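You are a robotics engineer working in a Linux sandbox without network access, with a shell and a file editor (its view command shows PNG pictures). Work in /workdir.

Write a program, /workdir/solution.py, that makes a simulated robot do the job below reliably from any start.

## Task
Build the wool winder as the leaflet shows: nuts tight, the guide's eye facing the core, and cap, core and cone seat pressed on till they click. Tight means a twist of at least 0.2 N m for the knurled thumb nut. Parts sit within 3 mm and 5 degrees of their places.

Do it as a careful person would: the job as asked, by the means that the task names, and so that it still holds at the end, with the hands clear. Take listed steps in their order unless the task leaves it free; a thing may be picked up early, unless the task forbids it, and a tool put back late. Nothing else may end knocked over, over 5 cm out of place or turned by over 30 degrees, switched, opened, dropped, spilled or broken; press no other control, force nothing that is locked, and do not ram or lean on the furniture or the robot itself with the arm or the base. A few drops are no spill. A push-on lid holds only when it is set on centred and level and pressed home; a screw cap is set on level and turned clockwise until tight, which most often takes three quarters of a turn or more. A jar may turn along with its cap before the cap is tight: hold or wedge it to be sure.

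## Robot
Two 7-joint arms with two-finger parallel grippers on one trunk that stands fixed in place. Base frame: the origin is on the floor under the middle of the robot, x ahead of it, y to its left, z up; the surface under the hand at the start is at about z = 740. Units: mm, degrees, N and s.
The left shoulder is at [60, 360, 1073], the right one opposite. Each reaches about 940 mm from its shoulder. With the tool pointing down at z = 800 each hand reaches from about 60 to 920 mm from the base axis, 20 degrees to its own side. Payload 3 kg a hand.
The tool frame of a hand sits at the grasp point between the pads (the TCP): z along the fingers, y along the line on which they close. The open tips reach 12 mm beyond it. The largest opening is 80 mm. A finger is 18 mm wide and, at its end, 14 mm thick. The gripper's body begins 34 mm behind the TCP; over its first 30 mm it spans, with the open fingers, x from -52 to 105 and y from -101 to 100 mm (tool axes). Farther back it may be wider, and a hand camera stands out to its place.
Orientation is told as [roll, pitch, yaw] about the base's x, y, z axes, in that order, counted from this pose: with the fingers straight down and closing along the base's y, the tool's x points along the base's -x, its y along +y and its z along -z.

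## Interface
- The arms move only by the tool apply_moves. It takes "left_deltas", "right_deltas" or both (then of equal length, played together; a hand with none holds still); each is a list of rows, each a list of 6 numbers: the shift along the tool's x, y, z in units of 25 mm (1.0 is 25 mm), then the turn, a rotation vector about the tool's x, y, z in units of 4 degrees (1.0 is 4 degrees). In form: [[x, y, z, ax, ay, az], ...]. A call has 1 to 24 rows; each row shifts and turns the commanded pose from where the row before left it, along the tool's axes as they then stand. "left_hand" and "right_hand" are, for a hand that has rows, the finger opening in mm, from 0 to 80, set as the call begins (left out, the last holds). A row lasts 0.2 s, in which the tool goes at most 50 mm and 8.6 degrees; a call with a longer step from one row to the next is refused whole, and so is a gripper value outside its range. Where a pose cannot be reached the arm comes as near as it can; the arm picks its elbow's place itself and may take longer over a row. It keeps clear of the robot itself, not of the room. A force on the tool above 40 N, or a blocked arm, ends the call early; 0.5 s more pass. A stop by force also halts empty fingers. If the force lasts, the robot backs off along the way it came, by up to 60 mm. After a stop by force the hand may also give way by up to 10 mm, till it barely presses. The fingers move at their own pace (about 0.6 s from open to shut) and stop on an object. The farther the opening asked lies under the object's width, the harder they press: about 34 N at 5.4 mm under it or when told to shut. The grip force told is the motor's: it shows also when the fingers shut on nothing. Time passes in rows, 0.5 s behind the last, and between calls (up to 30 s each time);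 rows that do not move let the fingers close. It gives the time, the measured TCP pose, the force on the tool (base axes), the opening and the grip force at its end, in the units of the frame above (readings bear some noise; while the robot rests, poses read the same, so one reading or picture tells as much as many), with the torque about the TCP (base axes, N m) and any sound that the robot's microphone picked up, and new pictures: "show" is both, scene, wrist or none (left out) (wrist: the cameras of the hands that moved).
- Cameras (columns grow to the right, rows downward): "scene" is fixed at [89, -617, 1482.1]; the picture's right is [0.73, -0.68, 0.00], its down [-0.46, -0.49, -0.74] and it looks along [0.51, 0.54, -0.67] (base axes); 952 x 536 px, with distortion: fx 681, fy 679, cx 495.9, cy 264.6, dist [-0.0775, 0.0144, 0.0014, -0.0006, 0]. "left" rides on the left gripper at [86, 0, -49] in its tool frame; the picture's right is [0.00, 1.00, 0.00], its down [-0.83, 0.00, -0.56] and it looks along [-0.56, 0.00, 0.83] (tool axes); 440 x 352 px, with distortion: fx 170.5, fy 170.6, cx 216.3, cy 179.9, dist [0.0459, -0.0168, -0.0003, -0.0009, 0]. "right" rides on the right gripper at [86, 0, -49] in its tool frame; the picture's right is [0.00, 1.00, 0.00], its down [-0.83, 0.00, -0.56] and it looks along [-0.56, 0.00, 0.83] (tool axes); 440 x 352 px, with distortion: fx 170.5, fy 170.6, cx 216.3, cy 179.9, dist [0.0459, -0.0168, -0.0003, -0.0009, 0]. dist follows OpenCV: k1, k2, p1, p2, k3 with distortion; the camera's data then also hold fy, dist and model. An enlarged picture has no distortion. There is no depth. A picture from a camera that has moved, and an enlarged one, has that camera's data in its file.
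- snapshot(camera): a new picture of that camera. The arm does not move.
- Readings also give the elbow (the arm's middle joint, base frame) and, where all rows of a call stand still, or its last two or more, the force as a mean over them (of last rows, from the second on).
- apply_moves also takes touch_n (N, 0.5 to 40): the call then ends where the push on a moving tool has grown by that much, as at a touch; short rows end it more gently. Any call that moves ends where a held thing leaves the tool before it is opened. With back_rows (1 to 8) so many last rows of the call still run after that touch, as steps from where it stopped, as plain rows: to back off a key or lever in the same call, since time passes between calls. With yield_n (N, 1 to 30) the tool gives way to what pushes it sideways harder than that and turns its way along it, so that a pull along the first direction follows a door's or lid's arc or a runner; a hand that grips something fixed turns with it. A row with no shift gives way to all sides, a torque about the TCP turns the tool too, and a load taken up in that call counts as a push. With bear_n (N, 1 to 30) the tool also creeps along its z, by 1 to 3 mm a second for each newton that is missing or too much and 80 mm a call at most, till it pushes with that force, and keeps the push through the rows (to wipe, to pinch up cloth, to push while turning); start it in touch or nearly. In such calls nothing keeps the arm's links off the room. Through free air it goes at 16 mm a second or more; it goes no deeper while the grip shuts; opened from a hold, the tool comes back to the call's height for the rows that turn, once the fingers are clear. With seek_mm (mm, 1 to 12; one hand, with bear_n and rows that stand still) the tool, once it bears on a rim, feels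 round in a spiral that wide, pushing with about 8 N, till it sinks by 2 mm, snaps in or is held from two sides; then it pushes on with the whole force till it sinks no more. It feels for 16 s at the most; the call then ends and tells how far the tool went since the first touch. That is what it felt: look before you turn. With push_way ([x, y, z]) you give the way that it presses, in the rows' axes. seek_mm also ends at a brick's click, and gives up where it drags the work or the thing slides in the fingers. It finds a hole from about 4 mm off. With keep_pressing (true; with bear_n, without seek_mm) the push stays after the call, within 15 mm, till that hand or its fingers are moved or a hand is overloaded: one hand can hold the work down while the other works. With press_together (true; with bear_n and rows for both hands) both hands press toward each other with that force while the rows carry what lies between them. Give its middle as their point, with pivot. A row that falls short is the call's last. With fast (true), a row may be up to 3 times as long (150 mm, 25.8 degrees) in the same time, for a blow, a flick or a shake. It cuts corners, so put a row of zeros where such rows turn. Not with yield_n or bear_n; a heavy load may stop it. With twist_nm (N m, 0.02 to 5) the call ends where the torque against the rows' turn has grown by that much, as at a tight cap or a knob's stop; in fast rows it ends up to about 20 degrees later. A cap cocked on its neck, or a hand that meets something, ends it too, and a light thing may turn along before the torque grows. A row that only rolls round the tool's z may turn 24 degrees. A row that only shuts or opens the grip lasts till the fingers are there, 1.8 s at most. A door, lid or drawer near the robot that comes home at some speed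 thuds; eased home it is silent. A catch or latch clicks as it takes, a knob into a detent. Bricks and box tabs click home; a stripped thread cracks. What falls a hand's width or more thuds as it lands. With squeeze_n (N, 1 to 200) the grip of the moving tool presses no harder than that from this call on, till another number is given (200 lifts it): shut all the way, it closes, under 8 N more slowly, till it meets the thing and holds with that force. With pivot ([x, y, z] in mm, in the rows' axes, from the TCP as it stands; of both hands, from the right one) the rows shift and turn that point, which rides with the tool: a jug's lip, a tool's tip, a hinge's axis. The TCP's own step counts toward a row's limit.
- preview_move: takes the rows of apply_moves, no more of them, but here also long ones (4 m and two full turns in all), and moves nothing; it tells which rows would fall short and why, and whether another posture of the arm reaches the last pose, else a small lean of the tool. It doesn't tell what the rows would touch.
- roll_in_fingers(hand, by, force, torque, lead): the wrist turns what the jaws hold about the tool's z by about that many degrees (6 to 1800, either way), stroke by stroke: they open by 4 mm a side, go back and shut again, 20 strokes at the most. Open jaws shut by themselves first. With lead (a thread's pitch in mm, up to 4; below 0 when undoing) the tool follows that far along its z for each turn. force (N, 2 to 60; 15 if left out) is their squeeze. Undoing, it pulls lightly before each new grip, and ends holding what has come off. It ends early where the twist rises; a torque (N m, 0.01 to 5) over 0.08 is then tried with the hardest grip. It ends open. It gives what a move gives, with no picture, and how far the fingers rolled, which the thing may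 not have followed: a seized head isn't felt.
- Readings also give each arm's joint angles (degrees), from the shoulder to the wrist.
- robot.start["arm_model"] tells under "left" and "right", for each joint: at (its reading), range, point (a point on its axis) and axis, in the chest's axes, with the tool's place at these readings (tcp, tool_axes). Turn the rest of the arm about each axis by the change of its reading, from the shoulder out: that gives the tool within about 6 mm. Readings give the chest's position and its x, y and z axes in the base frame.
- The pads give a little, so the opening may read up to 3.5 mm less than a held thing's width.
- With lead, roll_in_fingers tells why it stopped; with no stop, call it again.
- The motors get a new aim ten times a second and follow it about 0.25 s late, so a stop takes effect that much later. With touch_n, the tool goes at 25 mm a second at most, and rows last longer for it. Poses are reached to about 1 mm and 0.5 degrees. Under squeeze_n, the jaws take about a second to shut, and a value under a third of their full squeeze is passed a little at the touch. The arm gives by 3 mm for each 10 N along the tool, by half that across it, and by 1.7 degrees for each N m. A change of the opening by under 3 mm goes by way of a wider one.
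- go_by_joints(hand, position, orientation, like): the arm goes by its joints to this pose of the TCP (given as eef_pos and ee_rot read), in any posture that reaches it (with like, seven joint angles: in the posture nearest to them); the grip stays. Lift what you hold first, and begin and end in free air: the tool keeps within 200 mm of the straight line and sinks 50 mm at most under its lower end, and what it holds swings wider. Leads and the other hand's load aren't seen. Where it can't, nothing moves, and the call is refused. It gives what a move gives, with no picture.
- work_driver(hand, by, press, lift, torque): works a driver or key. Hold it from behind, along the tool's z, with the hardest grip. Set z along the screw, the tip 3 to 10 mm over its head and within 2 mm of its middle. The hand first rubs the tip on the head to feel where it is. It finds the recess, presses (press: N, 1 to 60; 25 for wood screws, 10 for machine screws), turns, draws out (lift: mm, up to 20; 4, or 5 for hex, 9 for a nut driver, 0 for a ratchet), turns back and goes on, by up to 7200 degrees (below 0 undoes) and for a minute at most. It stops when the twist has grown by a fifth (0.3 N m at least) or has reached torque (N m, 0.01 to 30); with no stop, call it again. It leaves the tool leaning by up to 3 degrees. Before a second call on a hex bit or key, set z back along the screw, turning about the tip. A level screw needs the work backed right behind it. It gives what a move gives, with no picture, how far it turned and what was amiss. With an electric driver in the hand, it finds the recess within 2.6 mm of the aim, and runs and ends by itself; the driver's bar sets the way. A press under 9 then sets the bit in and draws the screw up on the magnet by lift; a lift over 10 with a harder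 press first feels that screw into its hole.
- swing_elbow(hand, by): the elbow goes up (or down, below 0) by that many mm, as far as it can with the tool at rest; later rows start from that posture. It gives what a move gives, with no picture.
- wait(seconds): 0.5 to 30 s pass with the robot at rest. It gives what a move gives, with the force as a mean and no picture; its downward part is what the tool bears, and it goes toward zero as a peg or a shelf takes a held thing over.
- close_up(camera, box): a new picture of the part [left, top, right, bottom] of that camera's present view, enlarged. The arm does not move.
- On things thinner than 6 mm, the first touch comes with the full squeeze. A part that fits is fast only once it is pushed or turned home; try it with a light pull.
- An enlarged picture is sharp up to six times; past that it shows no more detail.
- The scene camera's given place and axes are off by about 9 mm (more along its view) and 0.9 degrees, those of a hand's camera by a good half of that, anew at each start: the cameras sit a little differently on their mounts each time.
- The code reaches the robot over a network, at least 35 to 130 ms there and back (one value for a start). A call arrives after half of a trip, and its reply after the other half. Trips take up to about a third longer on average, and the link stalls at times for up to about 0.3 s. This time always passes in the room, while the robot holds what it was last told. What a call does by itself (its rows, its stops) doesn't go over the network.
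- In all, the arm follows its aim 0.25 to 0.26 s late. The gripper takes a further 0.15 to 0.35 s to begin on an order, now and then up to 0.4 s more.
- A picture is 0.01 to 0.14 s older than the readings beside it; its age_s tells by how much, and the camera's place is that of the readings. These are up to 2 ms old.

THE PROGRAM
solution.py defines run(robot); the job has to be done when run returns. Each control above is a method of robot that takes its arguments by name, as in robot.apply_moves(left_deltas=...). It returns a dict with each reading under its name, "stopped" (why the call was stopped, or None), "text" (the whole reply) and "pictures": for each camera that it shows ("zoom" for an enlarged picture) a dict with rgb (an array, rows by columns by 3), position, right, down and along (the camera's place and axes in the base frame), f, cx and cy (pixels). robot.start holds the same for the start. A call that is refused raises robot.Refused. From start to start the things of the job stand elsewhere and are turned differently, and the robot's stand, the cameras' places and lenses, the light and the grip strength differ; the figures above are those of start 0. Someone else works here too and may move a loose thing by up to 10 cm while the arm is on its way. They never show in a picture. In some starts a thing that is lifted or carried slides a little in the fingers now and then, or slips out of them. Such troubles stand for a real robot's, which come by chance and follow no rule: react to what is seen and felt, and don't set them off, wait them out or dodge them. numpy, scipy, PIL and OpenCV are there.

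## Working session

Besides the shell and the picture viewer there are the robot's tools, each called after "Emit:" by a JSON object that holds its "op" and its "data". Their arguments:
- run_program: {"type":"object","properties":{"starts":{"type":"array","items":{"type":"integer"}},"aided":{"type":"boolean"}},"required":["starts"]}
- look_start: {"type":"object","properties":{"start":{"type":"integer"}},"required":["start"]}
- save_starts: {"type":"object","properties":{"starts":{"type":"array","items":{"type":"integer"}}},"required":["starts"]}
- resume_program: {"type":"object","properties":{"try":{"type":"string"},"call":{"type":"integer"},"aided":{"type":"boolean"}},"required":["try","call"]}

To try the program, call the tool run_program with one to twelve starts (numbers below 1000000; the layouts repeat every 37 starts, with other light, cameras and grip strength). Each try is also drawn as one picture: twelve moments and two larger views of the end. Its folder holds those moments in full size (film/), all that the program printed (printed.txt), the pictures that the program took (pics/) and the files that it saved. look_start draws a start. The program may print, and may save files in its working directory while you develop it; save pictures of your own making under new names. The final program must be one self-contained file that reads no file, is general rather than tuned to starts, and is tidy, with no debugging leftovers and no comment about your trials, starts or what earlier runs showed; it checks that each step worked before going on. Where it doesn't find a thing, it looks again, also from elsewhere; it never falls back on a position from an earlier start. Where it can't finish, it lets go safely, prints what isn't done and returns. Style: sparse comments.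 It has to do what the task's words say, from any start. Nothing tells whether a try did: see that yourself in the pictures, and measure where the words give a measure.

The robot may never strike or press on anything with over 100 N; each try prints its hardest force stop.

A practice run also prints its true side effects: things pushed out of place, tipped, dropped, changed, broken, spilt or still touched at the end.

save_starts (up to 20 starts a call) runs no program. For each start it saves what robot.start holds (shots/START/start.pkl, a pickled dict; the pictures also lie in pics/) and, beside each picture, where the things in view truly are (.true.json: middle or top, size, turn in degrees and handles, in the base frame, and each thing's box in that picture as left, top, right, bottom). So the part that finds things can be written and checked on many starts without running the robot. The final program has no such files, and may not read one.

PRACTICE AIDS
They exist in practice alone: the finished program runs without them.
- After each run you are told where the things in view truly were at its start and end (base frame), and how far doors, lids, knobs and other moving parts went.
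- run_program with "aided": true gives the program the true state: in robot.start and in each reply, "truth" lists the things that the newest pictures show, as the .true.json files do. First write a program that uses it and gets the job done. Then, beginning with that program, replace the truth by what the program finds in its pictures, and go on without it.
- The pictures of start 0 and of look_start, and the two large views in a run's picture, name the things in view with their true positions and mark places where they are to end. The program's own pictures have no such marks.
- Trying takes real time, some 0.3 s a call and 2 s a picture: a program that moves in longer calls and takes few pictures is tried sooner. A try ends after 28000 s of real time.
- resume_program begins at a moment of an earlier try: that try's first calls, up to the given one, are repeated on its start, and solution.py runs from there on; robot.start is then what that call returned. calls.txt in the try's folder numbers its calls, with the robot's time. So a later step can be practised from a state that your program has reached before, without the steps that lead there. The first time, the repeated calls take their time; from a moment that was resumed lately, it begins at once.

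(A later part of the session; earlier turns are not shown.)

```bash
cd /workdir/dev && sed -n 401,700p m_world.py
```

```text
        return views

    def find_base(self, views):
        ends = find_plate(views, BASE, BASE_OUTLINE, PLATE, lambda view: view.mask('blue'))
        blue, label = Plan(views, PLATE, lambda view: view.mask('blue')), patch(*at_height(LABEL, 0)[[0, 1, 3, 2]], 3)
        self.base = Thing(BASE, min(ends, key=lambda pose: blue.share[blue.cells(pose(label))].mean()))

    def find_leaflet(self, views):
        self.table = table_outline(views)
        leaflet = Plan(views, 0, lambda view: ~view.mask('table')).match(
            rectangle(-210, 210, 0, 25), rectangle(-235, 235, -18, 10), np.arange(-111, -68, 3))
        if leaflet is None:
            raise Trouble('the leaflet is not in sight')
        self.things = [self.base, Thing(LEAFLET, leaflet), Thing(WALL, leaflet)]

    def find_holders(self, views):
        """The cover on its stand and the guide in its rack."""
        ends = find_plate(views, RACK, rectangle(-30, 30, -20, 147), 7, lambda view: view.mask('wood', 'yellow'))
        self.rack = Thing(RACK, max((settle(views, RACK, pose) for pose in ends), key=by_first)[1])
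        guides = [self.rack.pose @ Pose([0, 0, 8], rot_z(a)) for a in (0, 90)]
        guide = Thing(GUIDE, max(guides, key=lambda pose: support(views, GUIDE, pose)))
        ends = find_plate(views, COVER, COVER_OUTLINE, 6, lambda view: view.mask('plain') & ~self.covered(view)[0], 14)
        cover = max((settle(views, COVER, pose) for pose in ends), key=by_first)[1]
        self.things += [self.rack, guide, Thing(STAND, cover.raised(-14)), Thing(COVER, cover)]

    def find_cover(self, views, effort):
        """Looks for the cover, which may lie on other things and lean."""
        signs, fits = {}, []
        for view in views:
            (known, outside), (_, tone, bluish) = self.covered(view), view.sorted
            white = view.mask('plain') & (tone > 0.8) & ~bluish & ~outside
            signs[view] = np.float32(np.where(white, 1 - 0.6 * known, -1) * ~view.silhouette(*view.hand))
        for lift in (0, 25, 50):
            with contextlib.suppress(Trouble):
                start = find_plate(views, COVER, COVER_OUTLINE, 6, lambda view: signs[view] > 0, lift)[0]
                near = best_views(self.shade(views, Thing(COVER, start)), COVER, start)
                pose = fill_with_cover({view: signs[view] for view in near}, start) if near else start
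                fits.append((*fit_cover(near, pose), near))
        fit, pose, near = max(fits, key=lambda entry: entry[0], default=(0, None, None))
        note('cover', [round(float(f[0]), 2) for f in fits], pose and pose(COVER.middle), pose and pose.axis)
        if fit > 0.55 - 0.04 * effort:
            self.things.append(Thing(COVER, pose))
            self.things[-1].views = near

    def covered(self, view, *without):
        """The pixels that known things account for, and those off the table."""
        known = cv2.dilate(view.silhouette(*view.hand).view(np.uint8), disc_of(view.focal / 55)).view(bool)
        for thing in self.things:
            kind = thing.kind
            if kind.colours and thing not in without and view.shows(thing.corners, -150):
                grow = disc_of(1 + min(view.scale(thing.centre), 8) * (6 if kind is LEAFLET else 1.5))
                parts = [(FITTINGS, ['plain'])] * (kind is BASE) + [(kind.shape, kind.colours + kind.trim)]
                for shape, colours in parts:
                    grown = cv2.dilate(view.silhouette(shape, thing.pose).view(np.uint8), grow)
                    sheen = view.sorted[2] & view.mask('plain') & (kind is BASE)
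                    known |= grown.view(bool) & (view.mask(*colours) | sheen)
        top = np.zeros((240, 380), np.uint8)
        grid = Grid(5.0)
        cv2.fillConvexPoly(top, np.array(grid.cells(self.table)).T[:, ::-1].astype(np.int32), 1)
        return known, cv2.erode(top, disc_of(1))[grid.cells(view.spots)] == 0

    def blobs(self, view, kind, known, outside, whole=False):
        mask, tone = view.mask(*kind.colours, *kind.trim * whole) & ~known & ~outside, view.sorted[1]
        mask &= (tone > 0.7 * kind.tone[0]) & (tone < 1.25 * kind.tone[1])
        scale = view.scale(view.on_level(view.size / 2, TABLE))
        solid = cv2.morphologyEx(mask.view(np.uint8), cv2.MORPH_OPEN, disc_of(max(1, 0.6 * scale)))
        solid = cv2.morphologyEx(solid, cv2.MORPH_CLOSE, disc_of(2.5 * scale))
        telling = ~known & ~outside & ~view.mask(*kind.trim * (not whole))
        for contour in cv2.findContours(solid, cv2.RETR_EXTERNAL, cv2.CHAIN_APPROX_SIMPLE)[0]:
            area = cv2.contourArea(contour) / view.scale(view.on_level(contour[:, 0].mean(0), TABLE + 15)) ** 2
            if 0.12 * kind.areas[0] < area < 1.8 * kind.areas[1]:
                yield Blob(view, cv2.drawContours(np.zeros_like(solid), [contour], 0, 1, -1).view(bool), telling)

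    def level(self, point, margin=0.0):
        for thing, outline, height in ((self.base, BASE_OUTLINE, PLATE), (self.rack, RACK.corners[:4, :2], 7)):
            q = thing.pose.inv(point)[:2]
            if ((q > outline[0] - margin) & (q < outline[2] + margin)).all():
                return TABLE + height
        return TABLE

    def lies_plainly(self, thing):
        """Whether a thing's height and lean go without saying."""
        low = thing.corners[:, 2].min() < TABLE + 2 and self.level(thing.centre, thing.kind.radius + 5) == TABLE
        return bool(thing.seat) or abs(thing.pose.axis[2]) > 0.998 and (low and thing.kind.round
                                                                        or thing.kind in (COVER, GUIDE))

    def levels(self, blob, terrain):
        """The heights on which a patch's part may lie: the plain one, then those of things close behind it."""
        levels = [self.level(blob.view.on_level(blob.centre, TABLE + 20))]
        ray = np.array([blob.view.on_level(blob.centre, TABLE + z) for z in range(20, 130, 3)])
        tops = terrain.broad[terrain.cells(ray)]
        for top in np.sort(tops[abs(ray[:, 2] - tops - 20) < 20]):
            levels += [top] * int(top > levels[-1] + 8)
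        return levels

    @staticmethod
    def guesses(blob, kind, tumbled, level):
        """The ways for a part of this kind to make a patch, with how well they cover it."""
        options = []
        for R in kind.rests if tumbled or kind is CRANK else kind.rests[:1]:
            yaws = [0] if kind.round and abs(R[2, 2]) > 0.99 else range(0, 360, 24)
            poses = [blob.place(kind, Pose(R=rot_z(yaw)) @ kind.resting(R, level)) for yaw in yaws]
            options.append(max(((blob.overlap(kind, pose), pose) for pose in poses), key=by_first))
        options = options[:1] + sorted(options[1:], key=by_first)[-3:]
        top = max(options, key=by_first)[0]
        return [(overlap, pose, blob, kind) for overlap, pose in options if overlap > 0.75 * top]

    def sightings(self, views, kinds, tumbled):
        """Parts of these kinds that the views may show, the likeliest first."""
        terrain, guesses, found = self.tops(), [], []
        for view in views:
            known, outside = self.covered(view)
            for kind in kinds:
                for blob in self.blobs(view, kind, known, outside):
                    for level in self.levels(blob, terrain)[:3 if tumbled else 1]:
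                        guesses += self.guesses(blob, kind, tumbled, level)
        tried = []
        for overlap, pose, blob, kind in sorted(guesses, key=lambda guess: -guess[0] * guess[2].view.shows(
                guess[1](guess[3].corners))):
            thing = Thing(kind, pose)
            if overlap < 0.25 or any(other.kind is kind and norm(other.centre - thing.centre) < 7
                                     and angle_between(other.pose.axis, pose.axis) < 25 for other in tried):
                continue
            tried.append(Thing(kind, pose))
            near = best_views(self.shade(views, thing), kind, pose)
            if near and (kind.trim or overlap > 0.85
                         or support(near[:1], kind, snap(near[0], kind, [pose], 5.0)) > 0.15):
                fit, thing.pose = settle(near, kind, pose, 6.0, (1.6, 0.9))
                thing.scores[kind] = (fit + blob.overlap(kind, thing.pose) / 2) * blob.fits_tone(kind)
                thing.blob = blob
                found.append(thing)
        return sorted(found, key=lambda thing: -thing.scores[thing.kind] + 0.05 * (thing.pose.axis[2] < 0.9))

    def admit(self, sightings, least):
        """Adds the sightings that nothing else accounts for; look-alikes keep a score for each kind."""
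        new = []
        for thing in [thing for thing in sightings if thing not in self.things]:
            kind, score = thing.kind, thing.scores[thing.kind]
            clash = [other for other in self.parts() + self.phantoms
                     if norm(other.centre - thing.centre) < 130 and other.accounts_for(thing)]
            if not clash and score > least and self.lacks(kind):
                new.append(thing)
                self.things.append(thing)
                thing.scores = {**dict.fromkeys(alikes(kind), 0.0), kind: score}
            for other in clash:
                if other in new and kind in other.scores:
                    other.scores[kind] = max(other.scores[kind], score)
        return new

    def identify(self, views, tumbled=True, effort=0):
        """Adds the missing parts that the views show, and takes a closer look at the doubtful ones."""
        seen = table_outline(views)  # the near edge lies outside the first overview
        self.table = cv2.convexHull(np.float32(np.r_[self.table, seen[seen[:, 0] < 400]]))[:, 0]
        if self.lacks(COVER):
            self.find_cover(views, effort)
        for coloured, least in ((True, 0.3), (False, 0.5)):
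            kinds = [kind for kind in PARTS
                     if (kind.colours[0] != 'plain') == coloured and kind is not COVER and self.lacks(kind)]
            sightings = self.sightings(views, kinds, tumbled) if kinds else []
            for _ in range(3):
                for thing in self.admit(sightings, least - 0.03 * effort):
                    clear = not tumbled or self.lies_plainly(thing) and thing.scores[thing.kind] > 0.9 and effort != 1
                    if (thing.kind is CRANK or not clear) and not self.study(thing):
                        self.things.remove(thing)
                        self.phantoms.append(thing)

    def lacks(self, kind):
        return sum(len(self.parts(other)) - other.count for other in alikes(kind)) < 0

    def survey(self, attempt):
        views = self.overview(attempt)
        self.find_base(views)
        self.find_leaflet(views)
        views = [view for arm in self.arms for view in self.calibrate(arm, views, self.base.pose)]
        self.find_leaflet(views)
        self.base.pose = self.arms[0].base
        self.find_holders(views)
        self.identify(views, tumbled=False)
        self.surveyed = True

    def search(self, kind, effort=0, near=None):
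        """Looks for a missing part: where it was last, then all over the table."""
        views, self.phantoms = [], []
        note('search', kind.name, effort)
        if near is not None and self.level(near, 25) == TABLE + PLATE:
            self.comb(kind, np.clip(self.base.pose.inv(near)[0], -30, 210))
        for distance in (230, 330) * (near is not None):
            if self.lacks(kind):
                views.append(self.visit(np.r_[near[:2], TABLE], distance, 0.62 * distance, seen_from=views,
                                        pitches=(20, 0, -18)))
                self.identify(views)
        if self.lacks(kind):
            self.identify(self.overview(effort + 1), effort=effort)
        for u in (-30, 80, 190) * (effort % 2):
            self.comb(kind, u)

    def comb(self, kind, u):
        """Looks by edges alone for a part on a stretch of the winder, where its colour may not set it off."""
        if not self.lacks(kind) or kind not in ROUND_PLAIN:
            return
        centre, terrain, views, options = self.base.pose([u, -25, 35]), self.tops(), [], []
        for _ in range(3):
            views.append(self.visit(centre, 200, 85, seen_from=views, pitches=(15, 0, 30)))
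        tile = np.indices((30, 30)).reshape(2, -1).T - 15
        for offset in itertools.product((-45, -15, 15, 45), repeat=2):
            spots = centre + at_height(tile + offset, 0) @ self.base.pose.R.T
            spots[:, 2] = terrain.broad[terrain.cells(spots)]
            middle = np.median(spots, 0)
            for pose in (kind.resting(R, 0) for R in lying(kind, 10)):
                pose = pose.shifted(middle - pose(kind.middle) * [1, 1, 0])
                scores = sum(Edges(view, kind.shape, pose).support(spots - middle) for view in views)
                options.append((scores.max(), pose.shifted(spots[scores.argmax()] - middle)))
        fits = []
        for _, pose in sorted(options, key=by_first)[-25:]:
            thing = Thing(kind, pose)
            if not any(other.overlaps(thing) for other in self.parts() + [self.base]):
                pose = refine(self.shade(views, thing), kind, pose, (1, 1, 1, 2, 2, 5))
                fits.append((np.median([likeness(view, kind, pose) for view in views]), pose))
        fit, pose = max(fits, key=by_first, default=(0, None))
        note('comb', kind.name, fit, pose and pose(kind.middle), pose and pose.axis, [v.scale(centre) for v in views])
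        if fit > 0.47:
            self.things.append(Thing(kind, pose))
            self.things[-1].views = views

    def examine(self, view, thing):
        """Checks in a close picture what a thing is and where it lies."""
        views, fits = self.shade([view] + thing.views, thing), []
        if thing.views and thing.kind is COVER:
            fits.append((*fit_cover(views[:2], thing.pose), COVER))
        elif thing.views:
            pose = refine(views, thing.kind, thing.pose, (1, 1, 1, 2, 2, 2))
            fits.append((support([view], thing.kind, pose), pose, thing.kind))
        else:
            for kind in alikes(thing.kind) if len(thing.scores) > 1 else [thing.kind]:
                pose = thing.pose.raised((thing.kind.height - kind.height) * min(thing.pose.axis[2], 0))
                fits.append((*settle(views, kind, pose, 10.0), kind))
        fit, pose, kind = max(fits, key=lambda entry: entry[0] / entry[2].clarity)
        note('examine', thing.kind.name, [(k.name, round(float(f), 2)) for f, _, k in fits], pose.p - thing.pose.p)
        rivals = [other for value, _, other in fits if value / other.clarity > fit / kind.clarity - 0.14]
        if fit < 0.38 * kind.clarity or len(rivals) > 1 or norm((pose.p - thing.pose.p)[:2]) > 5 and kind.round:
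            return False
        thing.kind, thing.pose, thing.scores = kind, pose, {kind: 2.0}
        return True

    def patches(self, view, thing):
        """The patch that a thing makes in a picture, without and with its trim."""
        found, kind = [], thing.kind
        for whole in {False, kind is CRANK}:
            blobs = [(norm(blob.centre - view.project(thing.centre)) / view.scale(thing.centre), blob)
                     for blob in self.blobs(view, kind, *self.covered(view, thing), whole)]
            found += [blob for off, blob in sorted(blobs, key=by_first)[:1] if off < kind.radius + 15]
        return found

    def study(self, thing):
        """Works out from several sides how a thing lies."""
        views, last, fits = [], [], [(0.0, None, None, None)]
        kinds = alikes(thing.kind) if thing.scores[thing.kind] < 2 else [thing.kind]
        while thing.kind is not COVER and len(views) < 4 and max(fits, key=by_first)[0] < 0.52:
            views.append(self.visit(thing.centre, 130 + thing.kind.radius, thing.kind.radius + 30, seen_from=views))
            blobs = self.patches(self.shade(views, thing)[-1], thing)
            for kind in kinds if blobs and last else ():
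                fit, pose = fit_freely(last + blobs, kind)
                fits.append((fit / kind.clarity, pose, kind, [last[0].view, views[-1]]))
            last = blobs or last
        fit, pose, kind, views = max(fits, key=by_first)
        note('study', [(k.name, round(float(f), 2)) for f, _, k, _ in fits[1:]], pose and pose(kind.middle), pose and pose.axis)
        if fit < 0.42 or kind in ROUND_PLAIN and any(other.overlaps(Thing(kind, pose))
                                                     for other in self.parts() if other is not thing):
            return False
        if not kind.period:
            pose = pose @ Pose(R=rot_z(heading(pose.R[2])))
        thing.kind, thing.pose, thing.scores, thing.views = kind, pose, {kind: 2.0}, views
        if kind.round and self.lies_plainly(thing):
            level = kind.resting(swing(pose.axis, UP * np.sign(pose.axis[2])) @ pose.R)
            thing.pose, thing.views = level.shifted((thing.centre - level(kind.middle)) * [1, 1, 0]), []
        return True
```

```bash
cd /workdir/dev && sed -n 1,400p m_job.py
```

```text
# ---------------------------------------------------------------- grips

Grips = namedtuple('Grips', 'p R width cost')
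Move = namedtuple('Move', 'arm grip width goal seat then', defaults=(None, None, None))
LEANS = (0, 8, 16, 24, 32, 40, 48, 56, 65, 75, 90, 105, 120, 135, 150, 165, 180)
SLACK = 12.0
NUT_GRIP = 17.0
TIGHT = (0.3, 0.23)
ROCKING = (-12, 12)
SURE, LIKELY, DOUBTFUL = 0.45, 0.35, 0.27
PROBES = ((0, 0), (0, 0), (2, 0), (-2, 0), (0, 1.5), (0, -1.5), (4, 0), (-4, 0), (2, 2), (-2, -2), (2, -2), (-2, 2))
DRAGS = at_height(polygon(45, 16), 0)
PATIENCE = 22


def slanting_grips():
    """Grips askew across the cover, for when it leans with one long edge on something."""
    rows, (_, half, middle) = [], COVER.corners.max(0) - COVER.middle
    for u, skew, lean, depth, end in itertools.product(range(-48, 145, 4), np.arange(-27.5, 28, 5), (-8, 0, 8),
                                                       (1.5, 2.5, 3.5), (0, 180)):
        R = turn([skew, 0, 0]) @ turn([0, lean, 0]) @ rot_z(end) @ TOOL_DOWN
        edge = abs(np.array([0, half, np.copysign(middle, skew)]) @ R[:, 2])
        if 2 * edge + depth < 20:
            cost = abs(u - COVER.mass[0]) / 50 + abs(skew) / 20 + 3.5 - depth
            rows.append(([u, 0, middle] + R[:, 2] * (edge + depth - 12), R, 51.0, cost))
    return Grips(*map(np.array, zip(*rows)))


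@functools.lru_cache(None)
def grips_of(kind, twist):
    """All the tool poses, in the part's frame, in which the pads hold it and nothing else meets it."""
    if kind is COVER and twist:
        return slanting_grips()
    cloud, columns = thinned(kind.cloud, 4.5), []
    for rank, hold in enumerate(kind.holds):
        heights = np.arange(hold.z0 - 8, hold.z1 + 9, np.clip((hold.z1 - hold.z0) // 5, 1, 3))
        lean, z, off = (x.ravel() for x in np.meshgrid(np.unique(np.outer((1, -1), LEANS))[1:], heights, (0, 4, 7, 10)))
        R = Rotation.from_euler('y', lean[:, None], degrees=True).as_matrix() @ TOOL_DOWN
        p = np.c_[off * np.sign(lean), 0 * z, z]
        line = (at_height(np.zeros((40, 2)), 0) + np.outer(np.linspace(hold.z0, hold.z1, 40), UP) - p[:, None]) @ R
        contact = ((abs(line[..., 0]) < 7.5) & (abs(line[..., 2] - 1.75) < 8.75)).mean(1) * (hold.z1 - hold.z0)
        cost = 1.5 * rank + np.maximum(min(hold.z1 - hold.z0, 13) - contact, 0) / 5 + off / 8
        cost -= 0.01 * (z - hold.z1) * np.cos(np.radians(lean))
        keep = (contact > 3.2) & ((off == 0) | (abs(abs(lean) - 90) < 70))
        p, R, cost, free = p[keep], R[keep], cost[keep], None
        for angle in np.add(hold.turns, twist * kind.round):
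            at, Q = Pose([*hold.at, 0], rot_z(angle))(p), rot_z(angle) @ R
            if free is None or not kind.round:
                x, y, z = ((cloud - at[:, None]) @ Q).transpose(2, 0, 1)
                free = ~((abs(x) < 11) & (z < 13) & (abs(y) > hold.width / 2 + 1.2)
                         | (z < np.where(abs(x) < 26, -31, -42)) & (x > -60)).any(1)
                hiding = ((x > 25) & (z < -25) & (abs(y) < 12)).any(1)
            columns.append((at[free], Q[free], np.full(free.sum(), hold.width), (cost + 2 * hiding)[free]))
    return Grips(*map(np.concatenate, zip(*columns)))


def lean_of(R):
    return np.degrees(np.arccos(np.clip(-R[..., 2, 2], -1, 1)))


class Planner:
    """Chooses an arm and a grip with which a thing can be taken where it lies and let go at one of some goals."""

    TIPS = np.array([(x, y, 12) for x in (-9, 9) for y in (-14, -1, 1, 14)], float)
    BODY = np.array([(x, y, -34) for x in (-22, 22) for y in (-100, -50, 0, 50, 100)] + [(115, 0, -44)], float)

    def __init__(self, world, thing, without=(), twist=0):
        self.world, self.thing = world, thing
        self.grips, self.terrain = grips_of(thing.kind, twist), world.terrain(thing, *without)

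    def costs(self, arm, pose, index, lean=58.0, give=0.0):
        p, R = pose(self.grips.p[index]), pose.R @ self.grips.R[index]
        cost = np.where(lean_of(R) < lean, (lean_of(R) / 18) ** 2 + arm.strain(p, R, give), np.inf)
        easy = np.isfinite(cost)
        tips = self.TIPS + np.sign(self.TIPS * [0, 1, 0]) * (self.grips.width[index][easy, None, None] + SLACK) / 2
        points = np.concatenate([tips, np.broadcast_to(self.BODY, (len(tips), *self.BODY.shape))], 1)
        gap, roomy = (self.terrain.gap(x @ R[easy].transpose(0, 2, 1) + p[easy, None])
                      for x in (points, tips + np.sign(tips) * [4, 4, 0]))
        cost[easy] += np.where(gap > 0.9, np.maximum(3 - gap, 0) / 3 + 0.8 * (roomy < 0), np.inf)
        return cost, arm.posture(p, R)[1]

    def taking(self, arm, pose, give=0.0):
        """The costs of all grips on the thing where it lies, more for those like one that has failed."""
        cost, roll = self.costs(arm, pose, slice(None), give=give)
        easy = np.isfinite(cost)
        p, R = pose(self.grips.p[easy]), pose.R @ self.grips.R[easy]
        gap = self.terrain.gap(arm.wrist(p, R), True) if easy.any() else 0
        cost[easy] += np.where(gap > 0, np.maximum(25 - gap, 0) / 8, np.inf)
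        for miss in self.world.misses:
            cost[easy] += 2 * ((R * miss.R).sum((1, 2)) > 2.75) * (np.linalg.norm(p - miss.p, axis=1) < 30)
        return cost, roll

    def clear(self, arm, tool, width):
        cloud, way = hand_cloud(min(width + SLACK, 80)), [backed(tool, by) for by in (0, 13, 40)]
        return (self.terrain.gap(arm.wrist(*stacked(way)), True).min() > 0
                and all(self.terrain.gap(pose(cloud)) > 0.9 for pose in way))

    def choose(self, arms, goals, lean=58.0, limit=99.0, give=0.0, start=None):
        """The cheapest move; goals are poses with their own costs."""
        grips, start, tried = self.grips, start or self.thing.pose, {}
        taking = [self.taking(arm, start, give) for arm in arms]
        for bound in (1.5, 4.0, 30.0):
            rows = []
            for a, (arm, (cost, roll)) in enumerate(zip(arms, taking)):
                index = np.flatnonzero(cost + grips.cost < bound)
                here = arm.posture(arm.aim.p, arm.aim.R)[1]
                first = (cost + grips.cost + abs(roll - here) / 250)[index] + norm(arm.aim.p - start.p) / 1500
                for g, (goal, extra) in enumerate(goals):
                    last, end = self.costs(arm, goal, index, lean)
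                    total = first + last + extra + abs(end - roll[index]) / 150
                    rows.append(np.c_[total, np.full((len(index), 2), (a, g)), index][total < limit])
            rows = np.vstack(rows)
            for total, *choice in rows[rows[:, 0].argsort()]:
                a, g, i = map(int, choice)
                if total > bound + 2.5 or len(tried) > 2500:
                    break
                grip, width = Pose(grips.p[i], grips.R[i]), grips.width[i]
                for key, tool in (((a, i), start @ grip), ((a, i, g), goals[g][0] @ grip)):
                    if key not in tried:
                        tried[key] = self.clear(arms[a], tool, width)
                    if not tried[key]:
                        break
                else:
                    tools = [start @ grip, goals[g][0] @ grip]
                    if self.reaches(arms[a], tools, tried):
                        return Move(arms[a], grip.inv, width, goals[g][0])
        return None

    def choose_pair(self, arms):
        """A move in which one hand takes the thing and the other then takes it over, from its top."""
        grips, start, tried, options = self.grips, self.thing.pose, {}, []
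        upright = np.flatnonzero(lean_of(grips.R) < 10)
        upright = upright[grips.cost[upright].argsort()][:400]
        for arm in arms:
            cost = self.taking(arm, start)[0] + grips.cost
            order = cost.argsort()[:np.isfinite(cost).sum()]
            sorts = np.c_[grips.p[order, 2], grips.R[order, 2, 2], grips.R[order, 2, 0], grips.width[order]]
            for i in order[np.sort(np.unique(sorts.round(2), axis=0, return_index=True)[1])][:60]:
                first, width = Pose(grips.p[i], grips.R[i]), grips.width[i]
                if self.clear(arm, start @ first, width):
                    cloud = first(np.r_[fingers(width).cloud(4), fingers(width).corners, PALM.cloud(20)])
                    for k in upright:
                        second = Pose(grips.p[k], grips.R[k])
                        bodies = fingers(grips.width[k]), fingers(grips.width[k] + SLACK), PALM
                        if all(body.distance(second.inv(cloud)).min() > 3.2 for body in bodies):
                            then = Move(self.world.other(arm), second.inv, grips.width[k])
                            options.append((cost[i] + grips.cost[k], Move(arm, first.inv, width, then=then)))
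                            break
        return next((move for _, move in sorted(options, key=by_first)
                     if self.reaches(move.arm, [start @ move.grip.inv], tried)), None)

    def place(self, arm, goals):
        """The cheapest goal for a thing that is held already."""
        options = []
        for goal, extra in goals:
            tool = goal @ arm.grip.inv
            cost = extra + arm.strain(tool.p, tool.R) + arm.effort(tool)
            if np.isfinite(cost) and self.clear(arm, tool.raised(6), arm.held_width):
                options.append((cost, goal))
        return min(options, key=by_first)[1] if options else None

    def reaches(self, arm, tools, tried):
        for tool in tools:
            key = (arm.side, *np.round(tool.p / 15), *np.round(tool.R.ravel() * 8))
            if key not in tried and (lean_of(tool.R) > 20 or arm.strain(tool.p, tool.R) > 1):
                self.world.park(self.world.other(arm))
                tried[key] = arm.would_reach(tool.raised(60), tool)
            if not tried.get(key, True):
                return False
        return True


# ---------------------------------------------------------------- the job

class Job:
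    def __init__(self, robot):
        self.robot, self.world, self.seats = robot, World(robot), leaflet_steps()
        self.lost, self.tries, self.clicks = None, 0, 0
        self.failures = Trouble, robot.Refused, ValueError, cv2.error

    def seated(self, kind):
        return next(seat.thing for seat in self.seats if seat.kind is kind)

    def spot(self, seat):
        return self.world.base.pose @ Pose([*seat.at, seat.height])

    def turns(self, seat):
        """The first of the turns about the upright in which a part fits its seat, and the step between them."""
        kind = seat.kind
        if kind not in KEYED:
            return 0, 15 if kind.round else kind.period
        mate, step = KEYED[kind]
        yaw = self.seated(mate).pose.yaw - self.world.base.pose.yaw
        return (180 - step * (0.5 + yaw / TOOTH[mate]) if kind in TOOTH else yaw), step

    def goals(self, seat):
        kind, (first, step) = seat.kind, self.turns(seat)
        poses = [self.spot(seat).raised(seat.drop) @ Pose(R=rot_z(first + a)) for a in range(0, 360, step)]
        if kind.flips and seat.thing is None:
            poses += [pose @ Pose(UP * kind.height, turn([180, 0, 0])) for pose in poses]
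        return [(pose, (kind is CRANK) * angle_between(pose.R[:, 0], -self.world.base.pose.R[:, 0]) / 60)
                for pose in poses]

    def free_spots(self, thing, rest=None, tilts=(0,)):
        """Poses in which a thing could be let go on the bare table, where both arms reach."""
        kind, terrain = thing.kind, self.world.terrain(thing)
        if kind is COVER:
            stand, goals = self.world.parts(STAND)[0].pose.raised(14), []
            for shift, end, flip, tilt in itertools.product((0, -26, 26), (0, 180), (0, 180), (0, -20, 20)):
                pose = kind.resting(rot_z(end) @ turn([flip + tilt, 0, 0]), 0)
                pose = pose.shifted(((kind.middle + [shift, 0, 0]) - pose(kind.middle)) * [1, 1, 0])
                goals.append((stand @ pose, (abs(shift) + abs(tilt)) / 15))
            return goals
        spots = at_height(list(itertools.product(range(380, 720, 20), range(-300, 301, 20))), TABLE)
        inside = [cv2.pointPolygonTest(np.float32(self.world.table), tuple(spot[:2]), True) for spot in spots]
        spare = np.minimum(terrain.room(spots), inside) - np.ptp(kind.corners, axis=0).max() / 2
        far = np.max([np.linalg.norm(spots - arm.shoulder, axis=1) for arm in self.world.arms], 0)
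        cost = (np.maximum(55 - spare, 0) / 10 + np.maximum(far - 770, 0) / 15 + 99 * (spare < 12)
                + np.linalg.norm(spots - thing.centre, axis=1) / 400)
        if thing.hinders:
            cost += np.maximum(400 - np.linalg.norm(spots - thing.hinders.centre, axis=1), 0) / 20
        goals = []
        for _ in range(3):
            i = cost.argmin()
            for yaw, tilt, flip in itertools.product(range(0, 360, 30), tilts, (0, 180)[:1 + kind.flips]):
                pose = kind.resting(rot_z(yaw) @ turn([0, tilt + flip, 0]) @ (kind.rests[0] if rest is None else rest))
                goals.append((pose.shifted((spots[i] - pose(kind.middle)) * [1, 1, 0]), cost[i] - cost.min()))
            cost[np.linalg.norm(spots - spots[i], axis=1) < 90] += 50
        return goals

    # finding

    def forget(self, thing):
        self.lost = thing
        if thing.seat:
            thing.seat.thing, thing.seat.done = None, False
        self.world.things.remove(thing)

    def loose(self, kind):
        """A thing of this kind that is yet to be fitted."""
        world = self.world
        for effort in range(5):
            things = [thing for thing in world.parts() if thing.seat is None and kind in thing.scores]
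            if things:
                return max(things, key=lambda thing: thing.scores[kind] - max(thing.scores.values())
                           - 0.001 * norm(thing.centre - world.base.centre) / 100)
            for thing in world.parts():
                unsure = effort > 1 and thing.scores[thing.kind] < 2 and thing.kind not in (COVER, GUIDE)
                if thing.seat is None and (unsure or effort and thing.kind in alikes(kind)):
                    self.forget(thing)
            world.search(kind, effort)
        self.tries += PATIENCE // 2
        raise Trouble(f'no {kind.name} is in sight')

    # taking and letting go

    def plan(self, thing, seat, arms):
        """A move straight to the seat or, failing that, to a spot from which it is easier."""
        planner = Planner(self.world, thing)
        move = seat and planner.choose(arms, self.goals(seat), 1.0 if seat.finish == 'screw' else 34.0, 12.0)
        if move:
            return move._replace(seat=seat)
        kind, spots = thing.kind, self.free_spots(thing)
        rocking = self.free_spots(thing, tilts=ROCKING) if kind in (SPACER, CAP, SPRING, NUT) else spots
        return (self.fetch(thing, arms, spots) or planner.choose(arms, rocking) or planner.choose_pair(arms)
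                or self.detour(planner, arms, rocking))

    def fetch(self, thing, arms, spots, without=()):
        """A move to one of these spots, if need be close to the wrist's limit."""
        for give, twist in ((0, 0), (20, 0), (20, 5), (20, 10), (45, 0)):
            move = Planner(self.world, thing, without, twist).choose(arms, spots, give=give)
            if move:
                return move
        return None

    def detour(self, planner, arms, upright):
        """A move that lays a fallen thing where it can be stood up."""
        thing = planner.thing
        rests = [turn([0, a, 0]) for a in (90, -90)] if thing.kind.round else [thing.pose.R]
        for pose, _ in (goal for rest in rests for goal in self.free_spots(thing, rest)):
            tilted = [pose.turned(pose.R[:, 1] * a, pose(thing.kind.middle)) for a in ROCKING * thing.kind.round]
            move = planner.choose(arms, [(pose, 0)] + [(goal.raised(1.5), 3) for goal in tilted])
            if move and planner.choose(self.world.arms, upright, start=pose):
                return move
        return planner.choose(arms, self.free_spots(thing, thing.pose.R))

    def make_room(self, thing):
        """Moves away a loose part that keeps the hands from a thing; tells whether there was one."""
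        world, spots = self.world, self.free_spots(thing) + self.free_spots(thing, thing.pose.R)
        gaps = {other: norm(other.centre - thing.centre) for other in world.parts() if not other.seat}
        others = [other for other in sorted(gaps, key=gaps.get) if other is not thing and gaps[other] < 400]
        for count, other in enumerate(others, 1):
            if self.fetch(thing, world.arms, spots, others[:count]):
                other.hinders = thing
                self.put_aside(other)
                return True
        return False

    def drag(self, thing):
        """Draws a thing that no grip fits toward the open, with the shut fingertips on its top."""
        world, terrain, body = self.world, self.world.terrain(thing), thing.pose(thing.kind.cloud)
        ways = body + DRAGS[:, None] * np.array([0.3, 0.6, 1])[:, None, None, None]
        bumps = (terrain.near[terrain.cells(ways)] > ways[..., 2] + 2).mean((0, 2))
        room = np.minimum(terrain.room(ways[-1], body[:, 2].min() + 3), 35).mean(1)
        outward = np.linalg.norm(thing.centre + DRAGS - [500, 0, TABLE], axis=1)
        shift = DRAGS[(200 * bumps - room + outward / 30).argmin()]
        top = thing.pose(thing.kind.mass)
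        top[2] = body[np.linalg.norm((body - top)[:, :2], axis=1) < 15, 2].max()
        arm, tool = self.fingertips(terrain, top + np.outer((0.15, 0.65, 1.15), shift), 0, range(-60, 61, 12))
        note('drag', thing.kind.name, arm.side, top, shift)
        world.travel(arm, backed(tool, 45), 0)
        arm.go(backed(tool, 12), mm=12)
        if not arm.go(backed(tool, -6), mm=2, touch_n=4):
            arm.go(arm.pose.shifted(shift), mm=5, bear_n=6, **arm.downward)
            thing.pose = thing.pose.shifted(shift)
        arm.go([arm.pose.raised(5), backed(arm.pose.raised(5), 40)], mm=20)

    def fingertips(self, terrain, points, gap, pitches=(0,)):
        """An arm and its pose with the shut fingertips at the first of these points, with room at all of them."""
        options = []
        for arm, yaw, pitch in itertools.product(self.world.arms, range(0, 360, 15), pitches):
            tools = [pointing_down(point + UP * (15 if pitch else 12), yaw, pitch) for point in points]
            cost = arm.strain(*stacked(tools)).max() + arm.effort(tools[0]) + abs(pitch) / 10
            if np.isfinite(cost) and all(terrain.gap(np.r_[tool(hand_cloud(2 * gap)), arm.wrist(tool.p, tool.R)]) > gap
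                                         for tool in tools + [backed(tools[0], 20)]):
                options.append((cost, arm, tools[0]))
        if not options:
            raise Trouble('no fingertip can get there')
        return min(options, key=by_first)[1:]

    def put_aside(self, thing):
        move = self.take(thing)
        if move:
            self.set_down(move.arm, move.goal)

    def take(self, thing, seat=None):
        """Takes a thing for a seat; gives the move, or None if the thing turns out to be of another kind."""
        world, kind = self.world, seat.kind if seat else thing.kind
        for _ in range(3):
            if not world.lies_plainly(thing) and not thing.views and not world.study(thing):
                break
            if kind not in thing.scores:
                return None
            thing.kind = kind
            move = self.plan(thing, seat, world.arms)
            if move is None:
                if seat and self.make_room(thing):
                    continue
                if self.tries > 2 and world.level(thing.centre) != TABLE + 7 and np.ptp(thing.corners[:, 2]) < 60:
                    with contextlib.suppress(Trouble):
                        self.drag(thing)
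                break
            tool, wide = backed(thing.pose @ move.grip.inv, 42), np.clip(move.width + SLACK + 8, 50, 80)
            roomy = world.terrain(thing).gap(tool(hand_cloud(wide))) > 1
            world.travel(move.arm, tool, wide if roomy else move.width + SLACK)
            if world.examine(move.arm.look(thing.corners, 13), thing):
                move = thing.kind is kind and self.plan(thing, seat, [move.arm])
                if move:
                    return self.grasp(thing, move)
            elif thing.views or not world.study(thing):
                break
        self.forget(thing)
        raise Trouble(f'the {kind.name} could not be taken')

    def grasp(self, thing, move):
        arm, tool = move.arm, thing.pose @ move.grip.inv
        note('grasp', arm.side, thing.kind.name, 'tcp in part', move.grip.inv.p, 'lean', lean_of(tool.R), 'roll',
             arm.posture(tool.p, tool.R), 'q7', arm.joints[6])
        if norm(tool.inv(arm.aim.p)[:2]) > 3 or norm(turn_of(tool.R.T @ arm.aim.R)) > 4:
            self.world.travel(arm, backed(tool, 42), move.width + SLACK)
        arm.rebase()
        arm.go(backed(tool, 28), move.width + SLACK, mm=14)
        thing.views, thing.taken_from = [], thing.pose
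        self.close_on(thing, move)
        if thing.seat:
            thing.seat.thing, thing.seat.done, thing.seat = None, False, None
        return move

    def close_on(self, thing, move):
        arm, pose = move.arm, thing.pose
        tool = pose @ move.grip.inv
        self.world.misses.append(tool)
        touched = not arm.go(tool, mm=5, touch_n=12)
        if norm(arm.pose.p - tool.p) > 6 or touched and tool.inv(arm.pose.p)[2] < -1.5:
            raise Trouble(f'the arm met something at the {thing.kind.name}')
        if touched:
            arm.go(backed(arm.pose, 1))
        arm.pause(opening=0, squeeze_n=200)
        note('  shut', arm.width, 'error', arm.pose.p - tool.p, 'force', arm.force)
        if not max(move.width - 5, 2) < arm.width < move.width + 1.8:
            arm.pause(opening=move.width + SLACK)
            raise Trouble(f'the fingers did not get the {thing.kind.name}')
        self.world.misses.pop()
        arm.load, arm.held_width = thing, arm.width
        arm.grip = move.grip.shifted((arm.pose.inv(pose.p) - move.grip.p) * [1, 0, 1])

    def feel_load(self, arm, view, depth_known=False):
        """Fits how the load sits in the fingers."""
```

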